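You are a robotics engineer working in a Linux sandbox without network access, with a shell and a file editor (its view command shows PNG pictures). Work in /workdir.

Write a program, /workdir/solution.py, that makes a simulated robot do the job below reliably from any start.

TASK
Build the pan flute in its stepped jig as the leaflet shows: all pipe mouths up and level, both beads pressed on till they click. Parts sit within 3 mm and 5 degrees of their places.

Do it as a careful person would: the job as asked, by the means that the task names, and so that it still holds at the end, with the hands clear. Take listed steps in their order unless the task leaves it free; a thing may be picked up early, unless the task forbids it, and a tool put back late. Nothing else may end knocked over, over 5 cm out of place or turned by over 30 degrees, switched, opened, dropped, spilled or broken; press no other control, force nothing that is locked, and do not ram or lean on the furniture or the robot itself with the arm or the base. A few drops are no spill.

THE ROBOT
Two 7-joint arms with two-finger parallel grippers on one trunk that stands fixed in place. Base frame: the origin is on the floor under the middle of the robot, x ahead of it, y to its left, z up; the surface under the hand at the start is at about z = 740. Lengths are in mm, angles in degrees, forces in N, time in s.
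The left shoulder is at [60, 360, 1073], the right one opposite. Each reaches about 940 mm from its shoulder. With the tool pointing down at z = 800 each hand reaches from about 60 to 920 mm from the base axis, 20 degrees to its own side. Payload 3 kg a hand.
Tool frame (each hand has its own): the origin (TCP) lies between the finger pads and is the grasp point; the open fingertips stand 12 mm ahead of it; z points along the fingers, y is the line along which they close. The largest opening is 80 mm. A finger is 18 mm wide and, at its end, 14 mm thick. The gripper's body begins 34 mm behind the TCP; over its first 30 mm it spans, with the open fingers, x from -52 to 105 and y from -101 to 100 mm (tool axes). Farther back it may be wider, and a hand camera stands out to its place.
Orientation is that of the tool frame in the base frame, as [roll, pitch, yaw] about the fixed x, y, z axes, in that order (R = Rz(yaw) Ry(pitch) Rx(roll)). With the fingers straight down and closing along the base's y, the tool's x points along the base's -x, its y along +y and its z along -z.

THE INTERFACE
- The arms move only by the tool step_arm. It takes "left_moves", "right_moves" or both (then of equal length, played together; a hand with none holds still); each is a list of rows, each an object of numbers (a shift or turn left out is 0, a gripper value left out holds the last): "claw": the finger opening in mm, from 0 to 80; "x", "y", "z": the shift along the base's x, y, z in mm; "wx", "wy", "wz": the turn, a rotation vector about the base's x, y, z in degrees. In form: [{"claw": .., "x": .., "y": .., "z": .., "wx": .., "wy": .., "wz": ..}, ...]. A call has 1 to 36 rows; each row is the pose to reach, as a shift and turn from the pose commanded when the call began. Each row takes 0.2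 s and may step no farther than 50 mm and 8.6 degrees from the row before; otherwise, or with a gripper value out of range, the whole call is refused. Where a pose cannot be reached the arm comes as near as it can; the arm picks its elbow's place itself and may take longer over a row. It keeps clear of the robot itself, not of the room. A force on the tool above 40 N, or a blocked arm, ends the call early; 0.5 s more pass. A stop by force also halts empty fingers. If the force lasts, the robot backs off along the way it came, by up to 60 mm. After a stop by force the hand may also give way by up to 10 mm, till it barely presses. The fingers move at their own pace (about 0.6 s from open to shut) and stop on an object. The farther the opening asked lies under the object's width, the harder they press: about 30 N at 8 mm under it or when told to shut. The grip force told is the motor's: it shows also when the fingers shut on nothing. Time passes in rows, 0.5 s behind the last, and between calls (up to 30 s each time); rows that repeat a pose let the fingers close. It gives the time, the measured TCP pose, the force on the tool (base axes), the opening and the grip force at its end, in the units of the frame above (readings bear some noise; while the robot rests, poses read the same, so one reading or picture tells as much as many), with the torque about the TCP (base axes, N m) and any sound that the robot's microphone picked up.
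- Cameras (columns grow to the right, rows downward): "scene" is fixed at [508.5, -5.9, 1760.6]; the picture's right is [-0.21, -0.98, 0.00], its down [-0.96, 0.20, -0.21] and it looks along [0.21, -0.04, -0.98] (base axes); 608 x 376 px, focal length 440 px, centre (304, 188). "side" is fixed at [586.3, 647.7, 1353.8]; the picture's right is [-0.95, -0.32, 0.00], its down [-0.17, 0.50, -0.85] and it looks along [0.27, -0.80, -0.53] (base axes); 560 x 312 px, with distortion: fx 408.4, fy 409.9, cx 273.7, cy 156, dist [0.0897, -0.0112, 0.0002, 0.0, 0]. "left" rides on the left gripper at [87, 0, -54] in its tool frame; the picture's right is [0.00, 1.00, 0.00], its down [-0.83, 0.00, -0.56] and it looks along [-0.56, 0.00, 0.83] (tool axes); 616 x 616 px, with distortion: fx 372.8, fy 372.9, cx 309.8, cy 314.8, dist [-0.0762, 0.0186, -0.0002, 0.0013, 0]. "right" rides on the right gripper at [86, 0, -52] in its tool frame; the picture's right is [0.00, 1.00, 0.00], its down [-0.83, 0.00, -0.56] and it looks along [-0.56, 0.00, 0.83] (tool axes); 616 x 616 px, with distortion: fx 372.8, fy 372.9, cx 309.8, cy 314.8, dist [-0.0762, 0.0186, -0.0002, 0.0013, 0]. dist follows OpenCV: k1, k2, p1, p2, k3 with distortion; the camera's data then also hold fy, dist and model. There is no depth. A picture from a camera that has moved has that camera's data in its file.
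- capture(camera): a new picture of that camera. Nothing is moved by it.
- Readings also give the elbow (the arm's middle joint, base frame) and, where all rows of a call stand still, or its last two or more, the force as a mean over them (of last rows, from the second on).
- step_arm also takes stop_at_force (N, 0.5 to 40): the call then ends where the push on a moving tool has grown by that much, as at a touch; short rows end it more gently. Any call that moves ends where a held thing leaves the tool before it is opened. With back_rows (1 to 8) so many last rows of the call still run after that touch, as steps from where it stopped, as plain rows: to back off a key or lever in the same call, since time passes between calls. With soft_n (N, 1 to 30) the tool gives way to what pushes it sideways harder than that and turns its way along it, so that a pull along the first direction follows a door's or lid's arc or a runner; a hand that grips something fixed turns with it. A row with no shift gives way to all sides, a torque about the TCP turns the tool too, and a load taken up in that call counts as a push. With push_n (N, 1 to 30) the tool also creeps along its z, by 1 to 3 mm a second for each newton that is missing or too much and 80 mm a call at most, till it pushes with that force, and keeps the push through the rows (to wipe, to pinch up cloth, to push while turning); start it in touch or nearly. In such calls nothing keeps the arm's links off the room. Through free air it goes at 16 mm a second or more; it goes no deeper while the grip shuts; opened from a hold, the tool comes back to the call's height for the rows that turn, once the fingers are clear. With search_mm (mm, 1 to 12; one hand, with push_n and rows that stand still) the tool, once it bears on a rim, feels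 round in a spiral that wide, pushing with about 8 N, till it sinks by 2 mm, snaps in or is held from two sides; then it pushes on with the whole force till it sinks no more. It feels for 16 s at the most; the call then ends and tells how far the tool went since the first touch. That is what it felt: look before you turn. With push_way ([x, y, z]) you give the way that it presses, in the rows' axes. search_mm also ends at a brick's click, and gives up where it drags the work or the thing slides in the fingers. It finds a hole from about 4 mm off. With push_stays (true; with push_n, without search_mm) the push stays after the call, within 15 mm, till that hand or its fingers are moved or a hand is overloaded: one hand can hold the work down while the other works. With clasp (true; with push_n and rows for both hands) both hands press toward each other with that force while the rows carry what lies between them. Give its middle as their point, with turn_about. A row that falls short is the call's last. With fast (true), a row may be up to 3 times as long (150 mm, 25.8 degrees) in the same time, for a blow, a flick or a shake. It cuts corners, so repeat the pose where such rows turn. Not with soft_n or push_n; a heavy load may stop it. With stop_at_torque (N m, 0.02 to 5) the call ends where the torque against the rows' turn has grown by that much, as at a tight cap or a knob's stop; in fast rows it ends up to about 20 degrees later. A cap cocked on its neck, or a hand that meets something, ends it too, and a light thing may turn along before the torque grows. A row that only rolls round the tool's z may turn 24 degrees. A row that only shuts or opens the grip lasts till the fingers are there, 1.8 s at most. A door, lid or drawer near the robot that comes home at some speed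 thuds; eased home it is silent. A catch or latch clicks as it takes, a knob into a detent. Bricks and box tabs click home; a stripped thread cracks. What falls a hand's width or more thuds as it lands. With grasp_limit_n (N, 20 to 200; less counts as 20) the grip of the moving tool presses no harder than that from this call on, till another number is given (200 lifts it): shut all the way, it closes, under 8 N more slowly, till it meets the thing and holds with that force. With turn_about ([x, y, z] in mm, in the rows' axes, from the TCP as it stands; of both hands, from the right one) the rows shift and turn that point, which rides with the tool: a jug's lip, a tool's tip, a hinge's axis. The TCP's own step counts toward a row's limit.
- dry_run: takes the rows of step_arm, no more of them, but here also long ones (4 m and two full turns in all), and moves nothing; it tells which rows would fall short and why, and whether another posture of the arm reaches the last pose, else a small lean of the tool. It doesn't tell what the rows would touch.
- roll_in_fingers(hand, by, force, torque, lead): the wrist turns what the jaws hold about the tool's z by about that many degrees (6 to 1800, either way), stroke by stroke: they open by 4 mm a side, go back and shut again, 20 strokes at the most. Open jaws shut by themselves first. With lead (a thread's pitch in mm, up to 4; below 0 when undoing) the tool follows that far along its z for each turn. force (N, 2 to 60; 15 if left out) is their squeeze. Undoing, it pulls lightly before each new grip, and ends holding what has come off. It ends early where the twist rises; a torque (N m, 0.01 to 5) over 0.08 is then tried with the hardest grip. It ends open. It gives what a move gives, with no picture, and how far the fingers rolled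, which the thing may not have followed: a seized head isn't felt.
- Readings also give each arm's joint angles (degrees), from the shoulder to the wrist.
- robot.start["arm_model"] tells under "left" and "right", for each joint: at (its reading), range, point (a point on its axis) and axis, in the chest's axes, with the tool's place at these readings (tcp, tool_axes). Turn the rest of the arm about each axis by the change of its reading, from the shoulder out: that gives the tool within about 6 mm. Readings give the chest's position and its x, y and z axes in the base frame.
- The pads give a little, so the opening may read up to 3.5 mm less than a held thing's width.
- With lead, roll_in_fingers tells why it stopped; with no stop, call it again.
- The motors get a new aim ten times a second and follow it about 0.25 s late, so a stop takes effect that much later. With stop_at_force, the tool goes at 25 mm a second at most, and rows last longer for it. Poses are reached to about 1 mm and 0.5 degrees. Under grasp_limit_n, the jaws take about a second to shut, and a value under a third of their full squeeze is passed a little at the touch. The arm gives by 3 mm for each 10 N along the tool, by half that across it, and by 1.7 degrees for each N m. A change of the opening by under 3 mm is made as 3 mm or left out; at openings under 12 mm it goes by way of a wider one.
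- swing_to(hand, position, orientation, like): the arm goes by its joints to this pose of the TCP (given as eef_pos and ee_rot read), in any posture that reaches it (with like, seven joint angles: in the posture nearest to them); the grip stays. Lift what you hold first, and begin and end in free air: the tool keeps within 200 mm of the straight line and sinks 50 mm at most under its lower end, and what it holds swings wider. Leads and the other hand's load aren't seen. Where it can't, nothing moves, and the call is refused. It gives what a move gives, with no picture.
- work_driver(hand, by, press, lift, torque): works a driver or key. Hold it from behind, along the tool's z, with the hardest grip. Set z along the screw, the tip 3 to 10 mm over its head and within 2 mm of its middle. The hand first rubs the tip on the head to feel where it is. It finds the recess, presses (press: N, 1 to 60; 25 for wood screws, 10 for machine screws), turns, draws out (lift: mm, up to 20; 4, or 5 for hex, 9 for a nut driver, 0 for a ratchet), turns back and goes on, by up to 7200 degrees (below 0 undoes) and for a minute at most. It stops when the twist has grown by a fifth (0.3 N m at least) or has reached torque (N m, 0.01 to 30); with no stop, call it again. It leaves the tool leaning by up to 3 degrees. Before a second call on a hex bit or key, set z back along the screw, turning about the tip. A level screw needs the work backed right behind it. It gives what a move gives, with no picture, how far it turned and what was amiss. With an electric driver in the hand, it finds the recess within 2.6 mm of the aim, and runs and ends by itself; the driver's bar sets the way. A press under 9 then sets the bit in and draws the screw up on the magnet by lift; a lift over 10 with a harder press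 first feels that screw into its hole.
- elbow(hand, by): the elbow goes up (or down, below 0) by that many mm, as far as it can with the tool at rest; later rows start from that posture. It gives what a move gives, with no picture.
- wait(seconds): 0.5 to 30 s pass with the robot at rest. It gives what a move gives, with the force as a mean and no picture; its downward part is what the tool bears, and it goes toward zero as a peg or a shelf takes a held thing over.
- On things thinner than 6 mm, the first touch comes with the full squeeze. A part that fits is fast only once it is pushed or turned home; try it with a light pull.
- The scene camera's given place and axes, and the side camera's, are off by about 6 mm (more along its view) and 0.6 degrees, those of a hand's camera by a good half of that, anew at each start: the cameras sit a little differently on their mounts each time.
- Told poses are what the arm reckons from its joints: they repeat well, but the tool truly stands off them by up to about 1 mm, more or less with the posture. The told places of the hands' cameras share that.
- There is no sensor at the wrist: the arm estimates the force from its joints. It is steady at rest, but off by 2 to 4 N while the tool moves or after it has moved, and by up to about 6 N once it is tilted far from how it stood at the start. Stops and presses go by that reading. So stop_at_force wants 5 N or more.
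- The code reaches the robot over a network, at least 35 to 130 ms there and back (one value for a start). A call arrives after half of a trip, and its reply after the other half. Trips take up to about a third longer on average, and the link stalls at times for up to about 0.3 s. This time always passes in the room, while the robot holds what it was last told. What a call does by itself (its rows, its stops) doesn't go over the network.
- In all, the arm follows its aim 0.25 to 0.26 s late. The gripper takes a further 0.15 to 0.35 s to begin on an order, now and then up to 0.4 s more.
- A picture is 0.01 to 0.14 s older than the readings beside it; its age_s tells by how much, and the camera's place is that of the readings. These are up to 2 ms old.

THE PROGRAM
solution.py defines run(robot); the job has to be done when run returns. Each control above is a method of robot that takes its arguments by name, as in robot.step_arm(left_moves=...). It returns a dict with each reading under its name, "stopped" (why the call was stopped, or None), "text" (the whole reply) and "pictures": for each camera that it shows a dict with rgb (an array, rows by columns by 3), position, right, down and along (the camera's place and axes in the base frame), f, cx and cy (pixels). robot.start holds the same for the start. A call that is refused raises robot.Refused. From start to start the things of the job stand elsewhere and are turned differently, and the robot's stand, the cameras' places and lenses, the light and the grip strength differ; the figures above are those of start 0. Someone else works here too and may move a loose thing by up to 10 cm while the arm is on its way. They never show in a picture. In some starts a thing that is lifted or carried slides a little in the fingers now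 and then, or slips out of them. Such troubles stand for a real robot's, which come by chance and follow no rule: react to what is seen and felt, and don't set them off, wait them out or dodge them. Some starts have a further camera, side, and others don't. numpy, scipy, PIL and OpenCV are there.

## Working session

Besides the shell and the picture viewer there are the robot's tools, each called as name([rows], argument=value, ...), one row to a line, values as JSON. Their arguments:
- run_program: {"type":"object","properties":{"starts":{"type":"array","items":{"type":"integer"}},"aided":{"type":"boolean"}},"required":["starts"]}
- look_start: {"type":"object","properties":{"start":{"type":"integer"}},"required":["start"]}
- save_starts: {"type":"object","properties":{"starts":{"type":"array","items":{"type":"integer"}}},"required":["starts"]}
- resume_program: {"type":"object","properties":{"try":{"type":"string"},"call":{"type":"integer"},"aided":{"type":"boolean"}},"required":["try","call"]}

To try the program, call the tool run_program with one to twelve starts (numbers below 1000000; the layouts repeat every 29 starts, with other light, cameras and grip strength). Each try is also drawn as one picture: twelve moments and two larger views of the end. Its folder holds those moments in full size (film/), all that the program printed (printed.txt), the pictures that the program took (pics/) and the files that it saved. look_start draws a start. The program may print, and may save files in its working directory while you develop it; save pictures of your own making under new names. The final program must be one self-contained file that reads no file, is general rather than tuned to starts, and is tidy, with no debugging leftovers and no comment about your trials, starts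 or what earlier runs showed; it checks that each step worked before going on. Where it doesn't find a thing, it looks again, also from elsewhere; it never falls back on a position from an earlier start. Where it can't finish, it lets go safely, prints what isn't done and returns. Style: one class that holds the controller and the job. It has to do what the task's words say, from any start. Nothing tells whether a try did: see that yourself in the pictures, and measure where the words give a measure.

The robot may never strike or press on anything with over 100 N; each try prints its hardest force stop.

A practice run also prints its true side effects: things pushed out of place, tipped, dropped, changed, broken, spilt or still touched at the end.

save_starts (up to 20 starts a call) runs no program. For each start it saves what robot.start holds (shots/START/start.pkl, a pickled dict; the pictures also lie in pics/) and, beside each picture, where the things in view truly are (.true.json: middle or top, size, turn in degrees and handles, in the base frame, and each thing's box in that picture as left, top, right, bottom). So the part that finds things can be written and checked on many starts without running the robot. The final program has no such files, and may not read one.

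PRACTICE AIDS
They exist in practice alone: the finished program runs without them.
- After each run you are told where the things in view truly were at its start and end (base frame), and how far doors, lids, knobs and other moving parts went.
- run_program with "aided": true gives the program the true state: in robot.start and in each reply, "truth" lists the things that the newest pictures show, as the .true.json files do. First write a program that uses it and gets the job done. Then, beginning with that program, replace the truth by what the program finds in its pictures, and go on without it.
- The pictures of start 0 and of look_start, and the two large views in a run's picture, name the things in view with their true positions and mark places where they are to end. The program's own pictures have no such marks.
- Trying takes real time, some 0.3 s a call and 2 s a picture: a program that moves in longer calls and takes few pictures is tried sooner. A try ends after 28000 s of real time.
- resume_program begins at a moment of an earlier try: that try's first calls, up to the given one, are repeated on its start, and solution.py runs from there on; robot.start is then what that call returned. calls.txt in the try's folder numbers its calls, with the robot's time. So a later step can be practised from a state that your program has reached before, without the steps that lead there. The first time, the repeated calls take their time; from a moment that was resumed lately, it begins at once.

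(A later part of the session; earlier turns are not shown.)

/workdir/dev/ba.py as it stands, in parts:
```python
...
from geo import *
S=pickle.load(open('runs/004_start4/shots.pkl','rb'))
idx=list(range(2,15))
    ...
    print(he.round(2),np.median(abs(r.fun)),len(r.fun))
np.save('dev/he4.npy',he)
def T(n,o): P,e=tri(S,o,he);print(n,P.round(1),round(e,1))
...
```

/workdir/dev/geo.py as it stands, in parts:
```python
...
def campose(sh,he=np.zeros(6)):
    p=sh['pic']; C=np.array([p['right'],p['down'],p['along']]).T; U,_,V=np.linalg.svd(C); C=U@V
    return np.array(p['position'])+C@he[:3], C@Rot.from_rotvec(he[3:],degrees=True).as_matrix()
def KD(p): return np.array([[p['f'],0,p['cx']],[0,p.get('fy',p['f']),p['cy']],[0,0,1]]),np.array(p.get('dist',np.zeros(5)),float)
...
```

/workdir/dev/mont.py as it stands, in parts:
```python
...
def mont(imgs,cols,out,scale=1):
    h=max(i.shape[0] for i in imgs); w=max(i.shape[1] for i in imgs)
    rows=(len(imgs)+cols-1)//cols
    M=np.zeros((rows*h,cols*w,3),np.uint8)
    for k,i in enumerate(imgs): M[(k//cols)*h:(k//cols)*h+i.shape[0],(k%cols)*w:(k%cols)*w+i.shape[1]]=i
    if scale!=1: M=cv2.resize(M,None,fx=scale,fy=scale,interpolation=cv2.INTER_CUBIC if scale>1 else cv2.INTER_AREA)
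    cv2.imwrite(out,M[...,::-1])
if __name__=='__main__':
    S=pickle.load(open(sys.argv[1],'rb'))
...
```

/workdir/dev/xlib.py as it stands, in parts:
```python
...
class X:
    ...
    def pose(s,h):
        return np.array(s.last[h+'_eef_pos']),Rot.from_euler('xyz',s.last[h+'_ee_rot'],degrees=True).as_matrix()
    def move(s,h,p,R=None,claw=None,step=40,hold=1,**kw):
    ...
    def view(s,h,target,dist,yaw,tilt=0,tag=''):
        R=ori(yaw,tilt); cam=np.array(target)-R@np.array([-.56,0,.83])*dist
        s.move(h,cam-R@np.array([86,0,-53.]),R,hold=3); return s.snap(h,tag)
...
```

View /workdir/v/a.png

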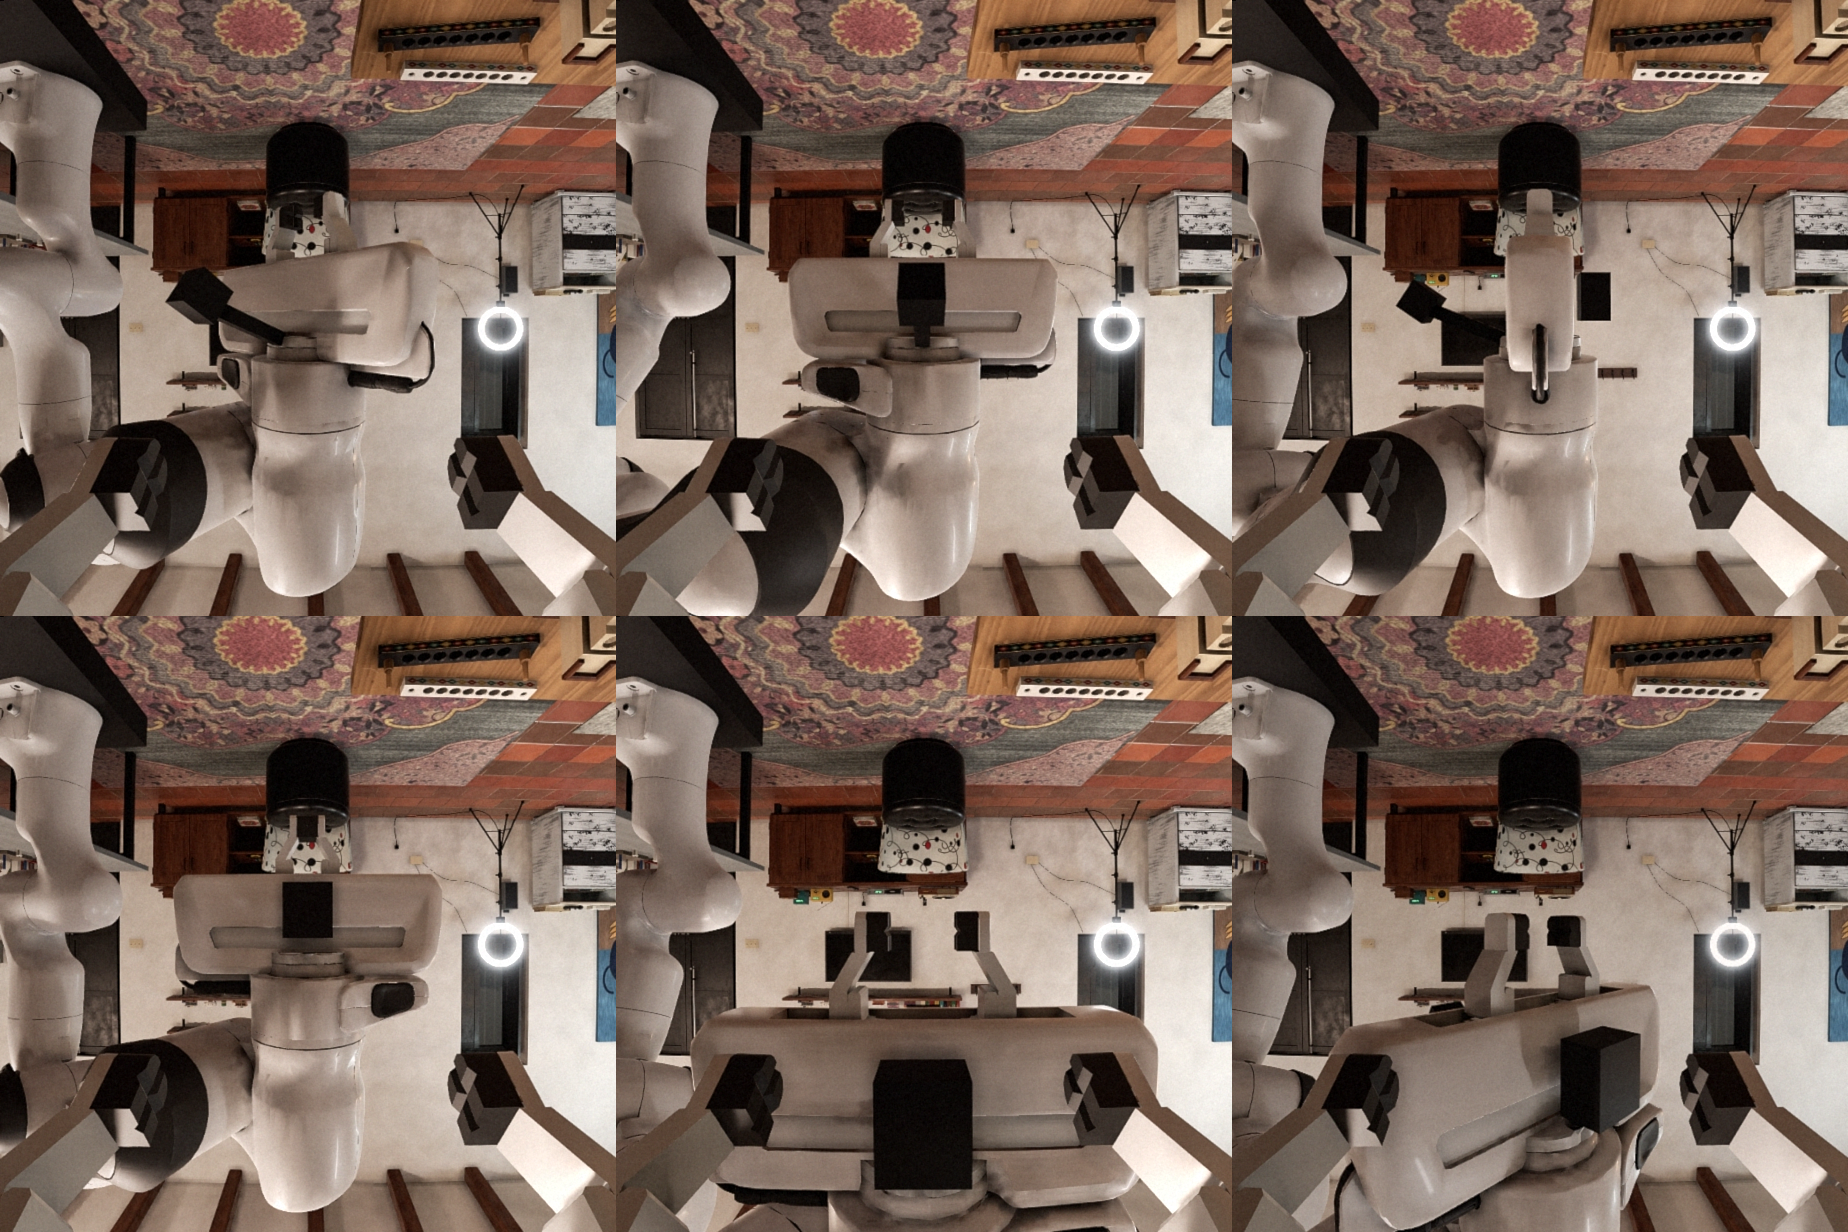

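```bash
cd /workdir; mkdir -p dev/src; cat > dev/src/10_geometry.py <<'E'
# ---------------------------------------------------------------- poses and solids

def frame(position=(0, 0, 0), axes=None):
    pose = np.eye(4)
    pose[:3, 3] = position
    if axes is not None:
        pose[:3, :3] = axes
    return pose


def turn(axis, degrees):
    return frame(axes=Rotation.from_euler(axis, degrees, degrees=True).as_matrix())


def shift(x=0.0, y=0.0, z=0.0):
    return frame((x, y, z))


def inverse(pose):
    return frame(-pose[:3, :3].T @ pose[:3, 3], pose[:3, :3].T)


def place(pose, points):
    return np.asarray(points, float) @ pose[:3, :3].T + pose[:3, 3]


def from_twist(twist):
    """Pose from a shift in mm and a rotation vector in degrees."""
    return frame(twist[:3], Rotation.from_rotvec(twist[3:], degrees=True).as_matrix())


def to_twist(pose):
    return np.r_[pose[:3, 3], Rotation.from_matrix(pose[:3, :3]).as_rotvec(degrees=True)]


def wrap(degrees):
    return (degrees + 180.0) % 360.0 - 180.0


def heading(pose):
    return np.degrees(np.arctan2(pose[1, 0], pose[0, 0]))


def unit(vectors):
    return vectors / np.maximum(np.linalg.norm(vectors, axis=-1, keepdims=True), 1e-9)


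def box(x0, x1, y0, y1, z0, z1, pose=np.eye(4)):
    low, high = np.array([x0, y0, z0], float), np.array([x1, y1, z1], float)
    return Solid(pose @ frame((low + high) / 2), abs(high - low) / 2, False)


def rod(x, y, radius, z0, z1, pose=np.eye(4)):
    return Solid(pose @ shift(x, y, (z0 + z1) / 2), np.array([radius, radius, abs(z1 - z0) / 2]), True)


def moved(solids, pose):
    return [Solid(pose @ s.pose, s.half, s.round) for s in solids]


def distance_to(solids, points):
    """Signed distance from each point to the nearest solid."""
    best = np.full(points.shape[:-1], 1e4)
    for s in solids:
        local = np.abs((points - s.pose[:3, 3]) @ s.pose[:3, :3])
        x, y, z = np.moveaxis(local, -1, 0)
        parts = ([np.hypot(x, y) - s.half[0]] if s.round else [x - s.half[0], y - s.half[1]]) + [z - s.half[2]]
        outside = np.sqrt(sum(np.maximum(p, 0) ** 2 for p in parts))
        best = np.minimum(best, outside + np.minimum(np.maximum.reduce(parts), 0))
    return best


def hidden(solids, points, eye):
    """Tells for each point whether a solid lies between it and the eye."""
    blocked = np.zeros(len(points), bool)
    for s in solids:
        start = (eye - s.pose[:3, 3]) @ s.pose[:3, :3]
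        way = (points - eye) @ s.pose[:3, :3] + 1e-9
        near, far = np.zeros(len(points)), np.ones(len(points))
        for k in (2,) if s.round else (0, 1, 2):
            a, b = (-s.half[k] - start[k]) / way[:, k], (s.half[k] - start[k]) / way[:, k]
            near, far = np.maximum(near, np.minimum(a, b)), np.minimum(far, np.maximum(a, b))
        if s.round:
            square = way[:, 0] ** 2 + way[:, 1] ** 2
            middle = -(way[:, :2] @ start[:2]) / square
            span = np.sqrt(np.maximum(middle ** 2 - (start[:2] @ start[:2] - s.half[0] ** 2) / square, 0))
            near, far = np.maximum(near, middle - span), np.minimum(far, middle + span)
        blocked |= near < far
    return blocked


def skin(solids, spacing):
    """Points spread over the surfaces of the solids."""
    points = []
    for s in solids:
        x, y, z = (np.linspace(-h, h, int(np.ceil(2 * h / spacing)) + 1) for h in s.half)
        grid = np.stack(np.meshgrid(x, y, z, indexing='ij'), -1).reshape(-1, 3)
        if s.round:
            angle = np.linspace(0, 2 * np.pi, max(8, int(2 * np.pi * s.half[0] / spacing)), endpoint=False)
            wall = np.array([[s.half[0] * np.cos(a), s.half[0] * np.sin(a), h] for a in angle for h in z])
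            grid = np.r_[wall, grid[(np.hypot(*grid[:, :2].T) < s.half[0]) & (abs(grid[:, 2]) > s.half[2] - 1e-6)]]
        else:
            grid = grid[(abs(grid) > s.half - 1e-6).any(1)]
        points.append(place(s.pose, grid))
    return np.concatenate(points)


E
cat > dev/src/00_head.py <<'E'
"""Builds the pan flute in its stepped jig, in the order of the leaflet."""
from collections import namedtuple
from types import SimpleNamespace

import cv2
import numpy as np
from scipy.optimize import least_squares
from scipy.spatial.transform import Rotation

Solid = namedtuple('Solid', 'pose half round')

TABLE = 740.0


E
cat > dev/src/30_edges.py <<'E'
# ---------------------------------------------------------------- fitting shapes to pictures

def make_view(picture):
    """A picture with its lens, its told place and its gradients."""
    axes = Rotation.from_matrix(np.array([picture['right'], picture['down'], picture['along']]).T).as_matrix()
    rgb = np.asarray(picture['rgb'], np.float32)
    smooth = cv2.GaussianBlur(rgb, (0, 0), 0.7)
    return SimpleNamespace(
        rgb=rgb, pose=frame(picture['position'], axes), solids=[], tint=None,
        focal=np.array([picture['f'], picture.get('fy', picture['f'])]),
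        centre=np.array([picture['cx'], picture['cy']]), dist=np.array(picture.get('dist', np.zeros(5)), float),
        along_u=cv2.Scharr(smooth, -1, 1, 0, scale=1 / 32), along_v=cv2.Scharr(smooth, -1, 0, 1, scale=1 / 32))


def project(view, points):
    """Pixels of points in the base frame; those behind or far beside the camera land outside the picture."""
    local = (points - view.pose[:3, 3]) @ view.pose[:3, :3]
    x, y = local[..., 0] / np.maximum(local[..., 2], 1e-3), local[..., 1] / np.maximum(local[..., 2], 1e-3)
    r2 = np.minimum(x * x + y * y, 2.5)
    k1, k2, p1, p2, k3 = view.dist
    radial = 1 + r2 * (k1 + r2 * (k2 + r2 * k3))
    bent = np.stack([x * radial + 2 * p1 * x * y + p2 * (r2 + 2 * x * x),
                     y * radial + p1 * (r2 + 2 * y * y) + 2 * p2 * x * y], -1)
    return np.where((r2 < 2.5)[..., None], bent * view.focal + view.centre, -1e3)


def in_picture(view, pixels, border=4):
    return ((pixels > border) & (pixels < np.array(view.rgb.shape[1::-1]) - 1 - border)).all(-1)


def sample(image, pixels):
    return cv2.remap(image, pixels.astype(np.float32), None, cv2.INTER_LINEAR, borderMode=cv2.BORDER_REPLICATE)


def outline(shape, eye):
    """The shape's edge samples as seen from the eye (in the shape's frame), with the flanks of its round parts."""
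    rows = [shape.edges]
    for x, y, radius, z0, z1 in shape.flanks:
        way = eye[:2] - (x, y)
        if np.hypot(*way) > 1.3 * radius:
            for side in (-1, 1):
                angle = np.arctan2(way[1], way[0]) + side * np.arccos(radius / np.hypot(*way))
                out = np.array([np.cos(angle), np.sin(angle), 0])
                foot = (x, y, 0) + radius * out
                rows.append(line(foot + (0, 0, z0), foot + (0, 0, z1), out, spacing=shape.spacing))
    edges = np.concatenate(rows)
    sight = unit(eye - edges[:, :3])
    return edges[(sight * edges[:, 9:12]).sum(1) >= edges[:, 12]]


def edge_evidence(view, shape, pose, others, spread):
    """Looks across each visible edge of the shape for steps in colour, as far as the pose may be off."""
    eye = view.pose[:3, 3]
    edges = outline(shape, place(inverse(pose), eye))
    points = place(pose, edges[:, :3])
    pixels = project(view, points)
    tangent = project(view, place(pose, edges[:, :3] + 0.1 * edges[:, 3:6])) - pixels
    seen = in_picture(view, pixels) & (np.linalg.norm(tangent, axis=1) > 5 / np.linalg.norm(points - eye, axis=1))
    seen[seen] = ~hidden(moved(shape.solids, pose) + others + view.solids,
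                         place(pose, edges[seen, :3] + edges[seen, 6:9]), eye)
    if seen.sum() < 4:
        return None
    edges, pixels, tangent = edges[seen], pixels[seen], unit(tangent[seen])
    normal = tangent[:, ::-1] * (1, -1)
    slope = np.stack([((project(view, place(pose @ from_twist(0.01 * e), edges[:, :3])) - pixels) * normal).sum(1) / 0.01
                      for e in np.eye(6)], 1)
    reach = int(np.clip(2.5 * np.linalg.norm(slope * spread, axis=1).max() + 4, 5, 60))
    steps = np.arange(-reach, reach + 0.25, 0.5)
    track = pixels[:, None] + steps[None, :, None] * normal[:, None]
    du, dv = (sum(sample(g, track + k * tangent[:, None]) for k in (-1.2, 0, 1.2)) / 3 for g in (view.along_u, view.along_v))
    across = np.linalg.norm(du * normal[:, :1, None] + dv * normal[:, 1:, None], axis=2)
    askew = np.linalg.norm(du * tangent[:, :1, None] + dv * tangent[:, 1:, None], axis=2)
    before, here, after = across[:, :-2], across[:, 1:-1], across[:, 2:]
    clean = np.maximum(here - 1.5 * askew[:, 1:-1] - 1.5, 0)
    strength = np.where((here > before) & (here >= after) & in_picture(view, track[:, 1:-1], 2), clean / (clean + 9), 0)
    offset = steps[1:-1] + 0.25 * (after - before) / np.maximum(2 * here - before - after, 1e-6)
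    best = np.argsort(-strength, axis=1)[:, :8]
    pad = ((0, 0), (0, 8 - best.shape[1]))
    return SimpleNamespace(slope=slope, pixels=pixels, normal=normal, edges=edges,
                           offset=np.pad(np.take_along_axis(offset, best, 1), pad),
                           strength=np.pad(np.take_along_axis(strength, best, 1), pad))


def settle(evidence, twist, prior, spread, widths):
    """Pulls the edges onto the nearest colour steps. Gives the twist, its score and its information matrix."""
    slope, offset, strength = evidence
    for width in widths:
        miss = offset - (slope @ twist)[:, None]
        pull = strength * np.exp(-0.5 * (miss / width) ** 2)
        total = pull.sum(1)
        weight = total / (total + 0.15) * strength.max(1) / (EDGE_NOISE ** 2 + 0.3 * width ** 2)
        information = slope.T @ (slope * weight[:, None])
        aim = (pull * miss).sum(1) / (total + 1e-9)
        twist = twist + np.linalg.solve(information + np.diag(spread ** -2.0),
                                        slope.T @ (weight * aim) + (prior - twist) / spread ** 2)
    return twist, pull.max(1).sum() - 0.5 * (((twist - prior) / spread) ** 2).sum(), information


def fit(views, shape, guess, spread, others=()):
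    """The pose near the guess (spread: mm and degrees, in the shape's axes) at which the shape's edges best match."""
    spread, others, pose = np.array(spread, float), list(others), guess
    result = SimpleNamespace(pose=guess, support=0.0, count=0, information=np.zeros((6, 6)))
    for stage in range(3):
        found = [edge_evidence(v, shape, pose, others, spread * (stage == 0)) for v in views]
        found = [e for e in found if e is not None]
        if not found:
            return result
        evidence = [np.concatenate([getattr(e, key) for e in found]) for key in ('slope', 'offset', 'strength')]
        slope, offset, strength = evidence
        prior = to_twist(inverse(pose) @ guess)
        if stage == 0:
            width = np.clip(np.sqrt(((slope * spread) ** 2).sum(1).mean()) / 5, 1.0, 3.0)
            table = (strength[:, None] * np.exp(-0.5 * ((offset[:, None] - np.arange(-64, 65)[:, None]) / width) ** 2)).max(2)
            trials = np.r_[np.zeros((1, 6)), np.random.default_rng(0).normal(size=(3000, 6))] * spread
            scores = table[np.arange(len(slope)), np.clip(np.rint(trials @ slope.T).astype(int) + 64, 0, 128)].sum(1)
            starts, widths = trials[np.r_[0, np.argsort(-scores)[:10]]], np.geomspace(1.3 * width, 0.9, 8)
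        else:
            starts, widths = np.zeros((1, 6)), np.geomspace(1.2, 0.7, 5)
        twist, _, information = max((settle(evidence, t, prior, spread, widths) for t in starts), key=lambda r: r[1])
        pose = pose @ from_twist(twist)
    hit = (strength * (abs(offset - (slope @ twist)[:, None]) < 1.2)).max(1)
    return SimpleNamespace(pose=pose, support=float(np.minimum(hit / 0.35, 1).mean()), count=len(hit), information=information)


E
cat > dev/src/20_shapes.py <<'E'
# ---------------------------------------------------------------- the shapes of the things
# An edge sample is a row of: point, tangent, a step into free air, and a direction with the least
# cosine between it and the line of sight at which the edge shows.

EDGE_NOISE = 1.0
PIPE_LENGTHS = (135, 120, 107, 100, 90, 80, 71)
HOLES = np.arange(-3, 4) * 21.0
PEGS = (-90.0, 90.0)
UP = np.array([0.0, 0.0, 1.0])


def line(start, end, out, facing=UP, least=-2.0, spacing=4.0):
    start, end = np.array(start, float), np.array(end, float)
    count = max(2, int(np.linalg.norm(end - start) / spacing))
    points = start + ((np.arange(count) + 0.7) / (count + 0.4))[:, None] * (end - start)
    return np.c_[points, np.tile(np.r_[unit(end - start), 0.6 * np.array(out), facing, least], (count, 1))]


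def rectangle(x0, x1, y0, y1, z, spacing=4.0, rise=1):
    return np.concatenate([line((x0, y, z), (x1, y, z), (0, s, rise), spacing=spacing) for y, s in ((y0, -1), (y1, 1))]
                          + [line((x, y0, z), (x, y1, z), (s, 0, rise), spacing=spacing) for x, s in ((x0, -1), (x1, 1))])


def circle(x, y, z, radius, step=(0.6, 0.6), facing=(0, 1), least=-2.0, count=20):
    """step and facing are given as (outward, upward)."""
    angle = (np.arange(count) + 0.5) * 2 * np.pi / count
    out = np.c_[np.cos(angle), np.sin(angle), np.zeros(count)]
    return np.c_[(x, y, z) + radius * out, np.cross(UP, out), step[0] * out + step[1] * UP,
                 unit(facing[0] * out + facing[1] * UP), np.full(count, least)]


def bore(x, z, radius, chamfer, sign=1, count=20):
    """The rim of a chamfered hole: the chamfer's inner edge, or its outer one where that hides it."""
    return np.r_[circle(x, 0, z - sign * chamfer, radius, (0, sign * (chamfer + 0.5)), (-1, sign), 0.05, count),
                 circle(x, 0, z, radius + chamfer, (0, sign * 0.5), (1, -sign), 0.05, count)]


def jig_shape(G):
    g=SimpleNamespace(**G)
    solids = [box(-g.bx, g.bx, -g.by, g.by, 0, g.bz)]
    edges = [rectangle(-g.bx, g.bx, -g.by, g.by, g.bz, 6)]
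    for x, length in zip(HOLES*g.pitch/21, PIPE_LENGTHS):
        top = g.step - length
        solids.append(box(x - g.pitch/2, x + g.pitch/2, -g.sy, g.sy, g.bz, top))
        edges += [rectangle(x - g.pitch/2, x + g.pitch/2, -g.sy, g.sy, top), bore(x, top, g.cup, g.cupc, count=14)]
    for s in (-1, 1):
        solids += [box(s * g.pi, s * g.po, -g.py, g.py, g.bz, g.pz), box(s * g.fe, s * g.po, -g.py, g.py, g.pz, g.pz + g.fh)]
        edges += [line((s * g.pi, -g.py, g.pz), (s * g.pi, g.py, g.pz), (-s, 0, 1)),
                  line((s * g.po, -g.py, g.pz), (s * g.po, g.py, g.pz), (s, 0, 0)),
                  line((s * g.fe, -g.fy, g.pz), (s * g.fe, g.fy, g.pz), (-s, 0, 1)),
                  line((s * g.fe, -g.fy, g.pz + g.fh), (s * g.fe, g.fy, g.pz + g.fh), (-s, 0, 1), unit(np.array([s,0,-.0])),0.05)]
        for t in (-1, 1):
            solids.append(box(s * g.fs, s * g.fe, t * g.fy, t * g.py, g.pz, g.pz + g.fh))
            edges += [line((s * g.pi, t * g.py, g.pz), (s * g.po, t * g.py, g.pz), (0, t, 0)),
                      line((s * g.fs, t * g.fy, g.pz), (s * g.fe, t * g.fy, g.pz), (0, -t, 1)),
                      line((s * g.fs, t * g.fy, g.pz + g.fh), (s * g.fe, t * g.fy, g.pz + g.fh), (0, -t, 1), (0,t,0),0.05),
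                      circle(s * g.scx, t * g.scy, g.scz, g.scr, count=10)]
            edges += [line((s * x, t * g.py, g.bz), (s * x, t * g.py, g.pz), (s * o, t, 0), spacing=6) for x, o in ((g.pi, -1), (g.po, 1))]
    return SimpleNamespace(solids=solids, edges=np.concatenate(edges), flanks=[], spacing=4.0)

def bar_shape(G,pegged):
    g=SimpleNamespace(**G)
    solids=[box(-g.l,g.l,-g.w,g.w,0,g.h)]
    edges=[rectangle(-g.l,g.l,-g.w,g.w,g.h),rectangle(-g.l,g.l,-g.w,g.w,g.z0,6,0)]
    edges+=[bore(x,g.h,g.r,g.c) for x in HOLES*g.pitch/21]
    flanks=[]
    for x in (-g.px,g.px):
        if pegged:
            solids+=[rod(x,0,g.cr,g.h,g.cz),rod(x,0,g.pr,g.cz,g.pz)]
            flanks+=[(x,0,g.cr,g.h,g.cz),(x,0,g.pr,g.cz,g.pz)]
            edges+=[circle(x,0,g.cz,g.cr,count=14),circle(x,0,g.h,g.cr,count=14),circle(x,0,g.pz,g.pr,count=10)]
        else: edges.append(bore(x,g.h,g.sr,g.sc,count=14))
    return SimpleNamespace(solids=solids,edges=np.concatenate(edges),flanks=flanks,spacing=3.0)

def bead_shape(G):
    g=SimpleNamespace(**G)
    return SimpleNamespace(solids=[rod(0,0,g.r,g.z1,g.z2),rod(0,0,g.rt,g.z2,g.h)],flanks=[(0,0,g.r,g.z1,g.z2)],spacing=2.0,
        edges=np.r_[circle(0,0,g.h,g.rt),circle(0,0,g.z2,g.r,count=28),circle(0,0,g.z1,g.r,(.6,0),count=28)])

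def pipe_shape(G,length):
    g=SimpleNamespace(**G)
    return SimpleNamespace(solids=[rod(0,0,g.r,0,length)],flanks=[(0,0,g.r,0,length-g.band)],spacing=3.0,
        edges=np.r_[circle(0,0,length,g.ro),circle(0,0,length,g.ri,(0,.6)),circle(0,0,length-g.band,g.ro,(.6,0)),circle(0,0,0,g.r,(.6,0))])


def hand_solids(gap):
    """The fingers and the gripper's body in the tool frame."""
    solids = [box(-21, 21, -101, 101, -60, -34), box(-29, 29, -104, 104, -104, -60), box(-52, -28, -18, 18, -83, -45),
              box(-14, 14, -18, 18, -13, 13, shift(88, 0, -66) @ turn('y', -34)), box(20, 85, -8, 8, -100, -72)]
    for s in (-1, 1):
        g = gap / 2
        solids += [box(-9, 9, s * g, s * (g + 14.5), -7, 12), box(-10, 10, s * (g + 7), s * (g + 21), -15, -7),
                   box(-11, 11, s * (g + 10), s * (g + 27.5), -34, -15)]
    return solids


E
cat > dev/build.sh <<'E'
cd /workdir; cat dev/src/[0-9]*.py > dev/flute.py
E
sh dev/build.sh
cat > dev/meas.py <<'E'
import sys;sys.path.insert(0,'dev')
from flute import *; import pickle; from mont import mont
S=pickle.load(open('runs/004_start4/shots.pkl','rb')); he=np.load('dev/he4.npy')
def mk(sh):
    v=make_view(sh['pic']); v.told=v.pose; v.pose=v.told@from_twist(he); h=sh['cam']
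    v.tool=frame(sh['r'][h+'_eef_pos'],Rotation.from_euler('xyz',sh['r'][h+'_ee_rot'],degrees=True).as_matrix())
    v.solids=moved([Solid(s.pose,s.half+2,s.round) for s in hand_solids(sh['r'][h+'_finger_gap'])[:1]+hand_solids(sh['r'][h+'_finger_gap'])[5:]],v.tool); return v
V=[mk(s) for s in S]
for v in V[:6]: print(to_twist(inverse(v.tool)@v.told).round(2))
GJ=dict(bx=122,by=42,bz=12,pitch=21,step=159.7,sy=16,cup=8.5,cupc=1,pi=78.3,po=110.8,py=20.8,pz=91,fe=104.8,fh=4.6,fy=14.8,fs=84.5,scx=116,scy=36,scz=12.5,scr=3)
GP=dict(l=104,w=14,h=14,z0=0,r=8.5,c=1.5,pitch=21,px=90,cr=6.5,cz=28,pr=3.2,pz=54)
GU=dict(l=104,w=14,h=14,z0=0,r=8.5,c=1.5,pitch=21,px=90,sr=4.1,sc=1.3)
GB=dict(r=9.5,z1=3,z2=13,rt=6,h=17)
GT=dict(r=8,ro=8,ri=5.5,band=8)
def P(x,y,a,z=740): return shift(x,y,z)@turn('z',a)
things=[('jig',jig_shape,GJ,P(514.7,-64.8,180)),('pbar',lambda G:bar_shape(G,1),GP,P(359,-63,-93)),('ubar',lambda G:bar_shape(G,0),GU,P(271,-44,-91)),
 ('bead',bead_shape,GB,P(390,86,0)),('bead',bead_shape,GB,P(595,80,0))]
for L,(x,y) in zip(PIPE_LENGTHS,[(698,-85),(698,65),(742,-60),(742,40),(698,-35),(698,15),(742,-10)]): things.append(('pipe',lambda G,L=L:pipe_shape(G,L),GT,P(x,y,0,745)))
rack=[box(673,767,-110,90,740,770)]
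def others(k): return rack+[s for j,(n,f,G,T) in enumerate(things) if j!=k for s in moved(f(G).solids,T)]
def draw(v,fits,sc=2):
    im=cv2.resize(v.rgb.astype(np.uint8),None,fx=sc,fy=sc,interpolation=cv2.INTER_CUBIC)
    for sh,T,o in fits:
        e=edge_evidence(v,sh,T,o,np.zeros(6))
        if e is None: continue
        ok=(e.strength*(abs(e.offset)<1.2)).max(1)>.15
        for p,g in zip(e.pixels,ok): cv2.circle(im,tuple(int(a) for a in ((p+.5)*sc-.5)*16),12,(0,255,0) if g else (255,0,0),-1,cv2.LINE_AA,4)
    return im
if __name__=='__main__':
  import time
  for name in ['jig','pbar','ubar','bead','pipe']:
    ks=[k for k,t in enumerate(things) if t[0]==name]; G=things[ks[0]][2]
    for it in range(4):
        rows=[];poses={}
        for k in ks:
            _,f,_,T=things[k]; o=others(k); sh=f(G)
            for i in range(2,15):
                r=fit([V[i]],sh,T,[1,1,.4,.1,.1,.4],o)
                if r.count<20: continue
                poses[k,i]=r.pose
                if it==3 and name in('jig','pbar','ubar'): print(name,i,to_twist(inverse(T)@r.pose).round(2),round(r.support,2),r.count)
                e=edge_evidence(V[i],sh,r.pose,o,np.zeros(6))
                if e is None: continue
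                w=e.strength*np.exp(-.5*(e.offset/1.5)**2); j=w.argmax(1); a=np.arange(len(j)); off=e.offset[a,j]; w=w[a,j]
                eye=place(inverse(r.pose),V[i].pose[:3,3]); base=outline(sh,eye)
                idx=[np.argmin(abs(base[:,:6]-x[:6]).sum(1)) for x in e.edges]
                J=[]
                for key in G:
                    b=outline(f({**G,key:G[key]+1e-5}),eye)
                    if len(b)!=len(base): b=outline(f({**G,key:G[key]-1e-5}),eye); sg=-1
                    else: sg=1
                    if len(b)!=len(base): J.append(np.zeros(len(idx)));continue
                    J.append(sg*((project(V[i],place(r.pose,b[idx,:3]))-e.pixels)*e.normal).sum(1)/1e-5)
                J=np.array(J).T; J[abs(J)>50]=0
                W=np.sqrt(w)[:,None]; A=e.slope*W; Pm=np.diag(np.array([1,1,.4,.1,.1,.4])**-2.)
                Jw=J*W; y=off*W[:,0]; Kk=np.linalg.inv(A.T@A+Pm); pr=Pm@to_twist(inverse(r.pose)@T)
                rows.append((Jw.T@Jw-Jw.T@A@Kk@A.T@Jw,Jw.T@y-Jw.T@A@Kk@(A.T@y+pr)))
        H=sum(r[0] for r in rows)+np.eye(len(G))*1; d=np.linalg.solve(H,sum(r[1] for r in rows))
        for key,x in zip(G,d): G[key]+=x+1e-4
    print(name,{k:round(float(x),2) for k,x in G.items()})
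  ims=[]
  for i in (7,8,13,14):
    ims.append(draw(V[i],[(f(G),fit([V[i]],f(G),T,[1,1,.4,.1,.1,.4],others(k)).pose,others(k)) for k,(n,f,G,T) in enumerate(things)]))
  mont(ims,2,'v/a.png',.8)
E
time python3 dev/meas.py
```

```text
Traceback (most recent call last):
  File "/workdir/dev/meas.py", line 8, in <module>
    V=[mk(s) for s in S]
       ~~^^^
  File "/workdir/dev/meas.py", line 6, in mk
    v.tool=frame(sh['r'][h+'_eef_pos'],Rotation.from_euler('xyz',sh['r'][h+'_ee_rot'],degrees=True).as_matrix())
                 ~~~~~~~^^^^^^^^^^^^^^
KeyError: 'left_eef_pos'

real	0m0.479s
user	0m0.456s
sys	0m0.121s
```

View /workdir/v/a.png

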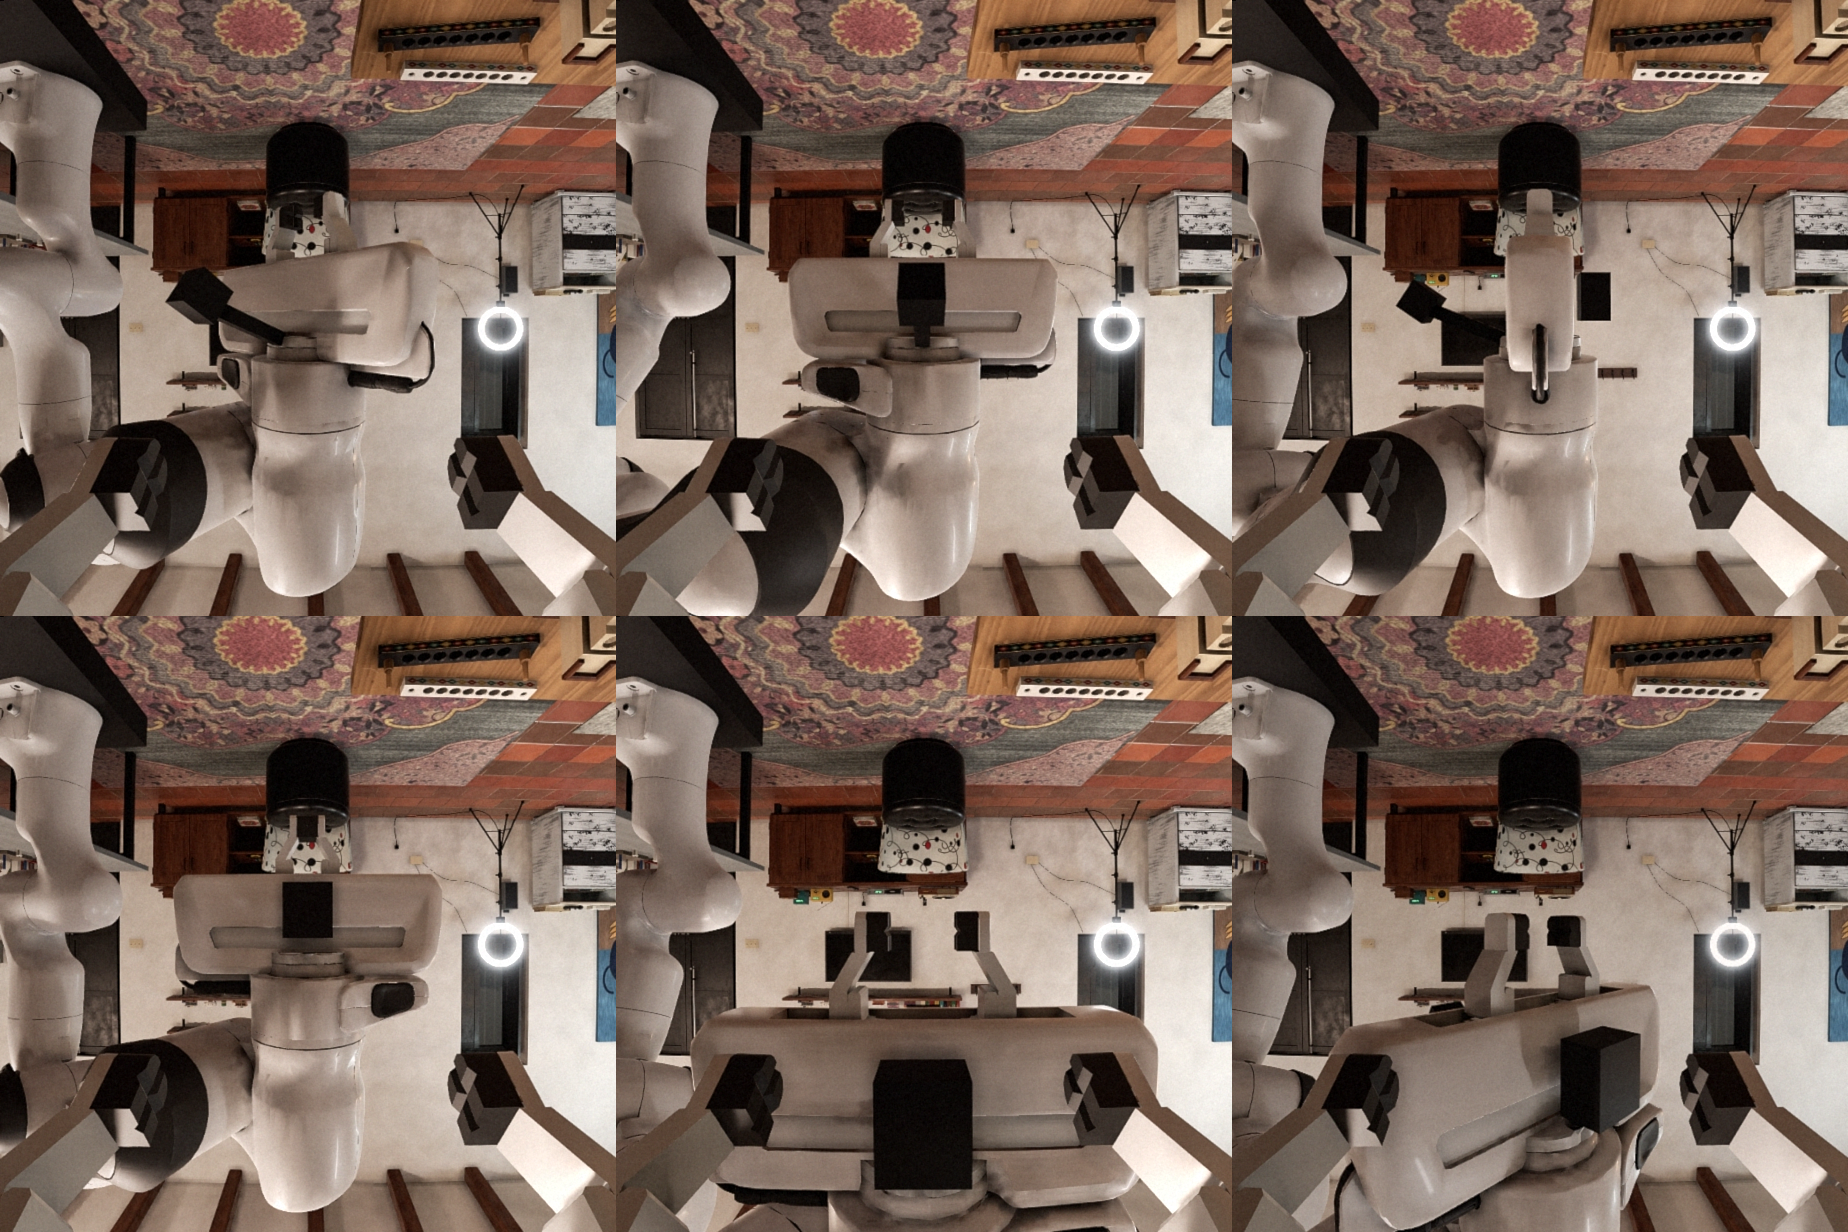

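```bash
cd /workdir; python3 - <<'E'
import sys;sys.path.insert(0,'dev')
from flute import *; import pickle
print(pickle.load(open('runs/004_start4/shots.pkl','rb'))[0]['r'])
for s in range(0,29,4):
    st=pickle.load(open(f'shots/{s}/start.pkl','rb'))
    for h in ('left','right'):
        T=frame(st[h+'_eef_pos'],Rotation.from_euler('xyz',st[h+'_ee_rot'],degrees=True).as_matrix())
        p=st['pictures'][h]
        M=inverse(T)@make_view(p).pose
        print(s,h,M[:3,3].round(1),Rotation.from_matrix(M[:3,:3]).as_euler('xyz',degrees=True).round(2),p['f'],p['cx'],p['cy'],p['rgb'].shape,p.get('dist'))
E
python3 - <<'E'
s=open('/workdir/dev/meas.py').read()
s=s.replace("""    v.tool=frame(sh['r'][h+'_eef_pos'],Rotation.from_euler('xyz',sh['r'][h+'_ee_rot'],degrees=True).as_matrix())
""","""    st=pickle.load(open('shots/4/start.pkl','rb'))
    T=frame(st[h+'_eef_pos'],Rotation.from_euler('xyz',st[h+'_ee_rot'],degrees=True).as_matrix())
    v.tool=v.told@inverse(make_view(st['pictures'][h]).pose)@T
""").replace("sh['r'][h+'_finger_gap']","80").replace("for v in V[:6]: print(to_twist(inverse(v.tool)@v.told).round(2))\n","")
open('/workdir/dev/meas.py','w').write(s)
E
time python3 dev/meas.py
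```

```text
{'stopped': None, 'text': 'taken', 'taken': '', 'truth': [{'name': 'pegged flute bar', 'centre': [359.0, -63.0, 767.0], 'size': [208.0, 28.0, 54.0], 'yaw': -93.0, 'tilt': 0, 'foot_top_z': [740.0, 794.0]}, {'name': 'upper flute bar', 'centre': [271.0, -44.0, 747.0], 'size': [208.0, 28.0, 14.0], 'yaw': -91.0, 'tilt': 0, 'foot_top_z': [740.0, 754.0]}, {'name': 'flute pipe', 'centre': [698.0, -85.0, 812.0], 'size': [16.0, 16.0, 135.0], 'yaw': -180.0, 'tilt': 0, 'foot_top_z': [745.0, 880.0]}, {'name': 'flute pipe', 'centre': [698.0, 65.0, 805.0], 'size': [16.0, 16.0, 120.0], 'yaw': 180.0, 'tilt': 0, 'foot_top_z': [745.0, 865.0]}, {'name': 'flute pipe', 'centre': [742.0, -60.0, 798.0], 'size': [16.0, 16.0, 107.0], 'yaw': 180.0, 'tilt': 0, 'foot_top_z': [745.0, 852.0]}, {'name': 'flute pipe', 'centre': [742.0, 40.0, 795.0], 'size': [16.0, 16.0, 100.0], 'yaw': 180.0, 'tilt': 0, 'foot_top_z': [745.0, 845.0]}, {'name': 'flute pipe', 'centre': [698.0, -35.0, 790.0], 'size': [16.0, 16.0, 90.0], 'yaw': 180.0, 'tilt': 0, 'foot_top_z': [745.0, 835.0]}, {'name': 'flute pipe', 'centre': [698.0, 15.0, 785.0], 'size': [16.0, 16.0, 80.0], 'yaw': 180.0, 'tilt': 0, 'foot_top_z': [745.0, 825.0]}, {'name': 'flute pipe', 'centre': [742.0, -10.0, 780.0], 'size': [16.0, 16.0, 71.0], 'yaw': 180.0, 'tilt': 0, 'foot_top_z': [745.0, 816.0]}, {'name': 'locking bead', 'centre': [390.0, 86.0, 749.0], 'size': [19.0, 19.0, 17.0], 'yaw': -65.0, 'tilt': 0, 'foot_top_z': [740.0, 757.0]}, {'name': 'locking bead', 'centre': [595.0, 80.0, 749.0], 'size': [19.0, 19.0, 17.0], 'yaw': -51.0, 'tilt': 0, 'foot_top_z': [740.0, 757.0]}, {'name': 'leaflet', 'centre': [495.0, -327.0, 873.0], 'size': [420.0, 193.0, 265.0], 'yaw': 172.0, 'tilt': 0, 'foot_top_z': [740.0, 1005.0]}, {'name': 'teal gift box inner wall',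 'centre': [879.0, -15.0, 741.0], 'handles': [[862.0, -15.0, 741.0]], 'moves': 'turns', 'axis': [0.0, 1.0, 0.0], 'pivot': [904.0, -15.0, 741.0], 'now': -0.0, 'shut_open': [90.0, 0.0]}, {'name': 'teal gift box right front ear', 'centre': [936.0, -117.0, 741.0], 'handles': [[913.0, -113.0, 741.0]], 'moves': 'turns', 'axis': [0.0, 1.0, 0.0], 'pivot': [965.0, -118.0, 741.0], 'now': -0.0, 'shut_open': [90.0, 0.0]}, {'name': 'teal gift box wall top', 'centre': [907.0, -15.0, 741.0], 'moves': 'turns', 'axis': [0.0, 1.0, 0.0], 'pivot': [911.0, -15.0, 741.0], 'now': -0.0, 'shut_open': [90.0, 0.0]}]}
0 left [ 87.2  -0.5 -53.2] [-3.417e+01  3.000e-02  9.008e+01] 372.8 309.8 314.8 (616, 616, 3) [-0.0762  0.0186 -0.0002  0.0013  0.    ]
0 right [ 86.6  -1.2 -52.2] [-3.416e+01  6.000e-02  9.005e+01] 372.8 309.8 314.8 (616, 616, 3) [-0.0762  0.0186 -0.0002  0.0013  0.    ]
4 left [ 87.    0.3 -53.5] [-3.432e+01 -3.000e-02  8.998e+01] 372.8 309.8 314.8 (616, 616, 3) [-0.0762  0.0186 -0.0002  0.0013  0.    ]
4 right [ 87.3   0.6 -53.3] [-3.427e+01  4.000e-02  9.006e+01] 372.8 309.8 314.8 (616, 616, 3) [-0.0762  0.0186 -0.0002  0.0013  0.    ]
8 left [ 85.9  -0.2 -53.3] [-3.420e+01 -3.000e-02  8.997e+01] 372.8 309.8 314.8 (616, 616, 3) [-0.0762  0.0186 -0.0002  0.0013  0.    ]
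8 right [ 85.5   0.3 -53.5] [-3.417e+01 -2.000e-02  9.002e+01] 372.8 309.8 314.8 (616, 616, 3) [-0.0762  0.0186 -0.0002  0.0013  0.    ]
12 left [ 86.6  -0.5 -53.1] [-3.428e+01 -1.000e-02  9.003e+01] 372.8 309.8 314.8 (616, 616, 3) [-0.0762  0.0186 -0.0002  0.0013  0.    ]
12 right [ 86.5  -1.  -53.2] [-3.427e+01 -1.000e-02  9.005e+01] 372.8 309.8 314.8 (616, 616, 3) [-0.0762  0.0186 -0.0002  0.0013  0.    ]
16 left [ 86.9  -0.4 -53.4] [-3.408e+01  9.000e-02  9.001e+01] 372.8 309.8 314.8 (616, 616, 3) [-0.0762  0.0186 -0.0002  0.0013  0.    ]
16 right [ 87.4  -0.7 -53.1] [-34.15   0.11  89.99] 372.8 309.8 314.8 (616, 616, 3) [-0.0762  0.0186 -0.0002  0.0013  0.    ]
20 left [ 86.9   0.7 -53.3] [-3.419e+01  3.000e-02  9.005e+01] 372.8 309.8 314.8 (616, 616, 3) [-0.0762  0.0186 -0.0002  0.0013  0.    ]
20 right [ 87.7   0.6 -53.4] [-3.423e+01 -1.000e-02  9.001e+01] 372.8 309.8 314.8 (616, 616, 3) [-0.0762  0.0186 -0.0002  0.0013  0.    ]
24 left [ 86.7  -0.8 -53.4] [-3.422e+01  2.000e-02  9.009e+01] 372.8 309.8 314.8 (616, 616, 3) [-0.0762  0.0186 -0.0002  0.0013  0.    ]
24 right [ 88.6  -1.3 -52. ] [-3.420e+01  6.000e-02  9.007e+01] 372.8 309.8 314.8 (616, 616, 3) [-0.0762  0.0186 -0.0002  0.0013  0.    ]
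28 left [ 86.6   0.6 -53.2] [-3.412e+01 -1.000e-02  9.002e+01] 372.8 309.8 314.8 (616, 616, 3) [-0.0762  0.0186 -0.0002  0.0013  0.    ]
28 right [ 87.3   1.4 -53.5] [-34.12  -0.    89.98] 372.8 309.8 314.8 (616, 616, 3) [-0.0762  0.0186 -0.0002  0.0013  0.    ]
jig 2 [-0.23 -0.49  0.15 -0.02  0.   -0.12] 0.93 447
jig 3 [-0.   -0.15  0.2  -0.04  0.04 -0.11] 0.93 422
jig 4 [-0.14 -0.32  0.19 -0.03  0.04 -0.11] 0.95 430
jig 5 [-0.16 -0.04 -0.13 -0.01  0.08 -0.03] 0.85 485
jig 6 [-0.14 -0.01 -0.12  0.01  0.02 -0.06] 0.88 472
jig 7 [-0.1  -0.03  0.02  0.    0.09 -0.04] 0.88 348
jig 8 [-0.03 -0.38  0.21 -0.04  0.05 -0.07] 0.93 400
jig 9 [-0.33 -0.47 -0.23 -0.06  0.05 -0.08] 0.96 348
jig 10 [-0.   -0.28  0.5  -0.05  0.04  0.11] 0.82 358
jig 11 [ 0.   -0.13  0.17  0.   -0.02  0.04] 0.85 68
jig 12 [ 0.35 -0.1   0.02  0.03  0.01 -0.03] 0.95 71
jig 13 [-0.12 -0.3  -0.01  0.   -0.01 -0.02] 0.92 26
jig 14 [-0.4  -0.1  -0.11  0.02  0.01 -0.05] 0.96 233
jig {'bx': 124.42, 'by': 44.74, 'bz': 11.25, 'pitch': 20.98, 'step': 160.82, 'sy': 16.03, 'cup': 8.66, 'cupc': 0.87, 'pi': 77.94, 'po': 111.76, 'py': 20.77, 'pz': 91.86, 'fe': 104.51, 'fh': 5.04, 'fy': 14.61, 'fs': 84.5, 'scx': 115.96, 'scy': 35.96, 'scz': 12.4, 'scr': 3.29}
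pbar 2 [-0.45 -0.33  0.08  0.01 -0.02 -0.47] 0.85 296
pbar 3 [-0.22 -0.56  0.12  0.03 -0.03 -0.41] 0.78 283
pbar 4 [-0.62 -0.12 -0.16 -0.    0.03 -0.39] 0.81 356
pbar 5 [-0.39  0.47  0.05 -0.02  0.01 -0.15] 0.73 153
pbar 6 [-0.55 -0.43 -0.45  0.02  0.   -0.45] 0.83 344
pbar 7 [-0.76 -0.4  -0.29  0.01 -0.03 -0.32] 0.8 396
pbar 8 [-0.44 -0.38  0.2   0.02 -0.01 -0.43] 0.77 350
pbar 10 [-0.56 -0.18  0.18 -0.02  0.01 -0.2 ] 0.75 396
pbar 11 [-0.4  -0.03  0.02 -0.01  0.01 -0.14] 0.81 303
pbar 12 [ 0.71  0.13 -0.36 -0.01  0.03 -0.38] 0.75 188
pbar 13 [-0.33 -0.4  -0.    0.01 -0.01 -0.37] 0.81 185
pbar {'l': 104.42, 'w': 14.15, 'h': 12.94, 'z0': 0.9, 'r': 9.03, 'c': 1.64, 'pitch': 21.1, 'px': 90.23, 'cr': 6.41, 'cz': 27.91, 'pr': 3.14, 'pz': 53.36}
ubar 2 [-0.01  0.43  0.04  0.   -0.01  0.21] 0.99 256
ubar 3 [ 0.3   0.09  0.06  0.   -0.    0.19] 0.99 157
ubar 7 [ 0.05 -0.05 -0.2   0.01  0.03  0.25] 1.0 268
ubar 8 [ 0.06  0.08 -0.03  0.01  0.    0.21] 0.99 260
ubar 10 [0.06 0.06 0.02 0.   0.   0.26] 1.0 286
ubar 11 [ 0.18  0.05  0.07  0.02 -0.01  0.23] 1.0 320
ubar 12 [0.28 0.01 0.06 0.02 0.02 0.27] 0.98 47
ubar 13 [ 0.12  0.01 -0.03  0.01  0.    0.16] 1.0 116
ubar {'l': 104.1, 'w': 14.05, 'h': 13.39, 'z0': 0.33, 'r': 8.31, 'c': 1.37, 'pitch': 21.03, 'px': 90.09, 'sr': 3.98, 'sc': 1.25}
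bead {'r': 9.43, 'z1': 1.53, 'z2': 12.75, 'rt': 6.05, 'h': 17.28}
pipe {'r': 7.98, 'ro': 7.64, 'ri': 5.35, 'band': 8.48}
real	0m15.483s
user	0m28.674s
sys	0m0.280s
```

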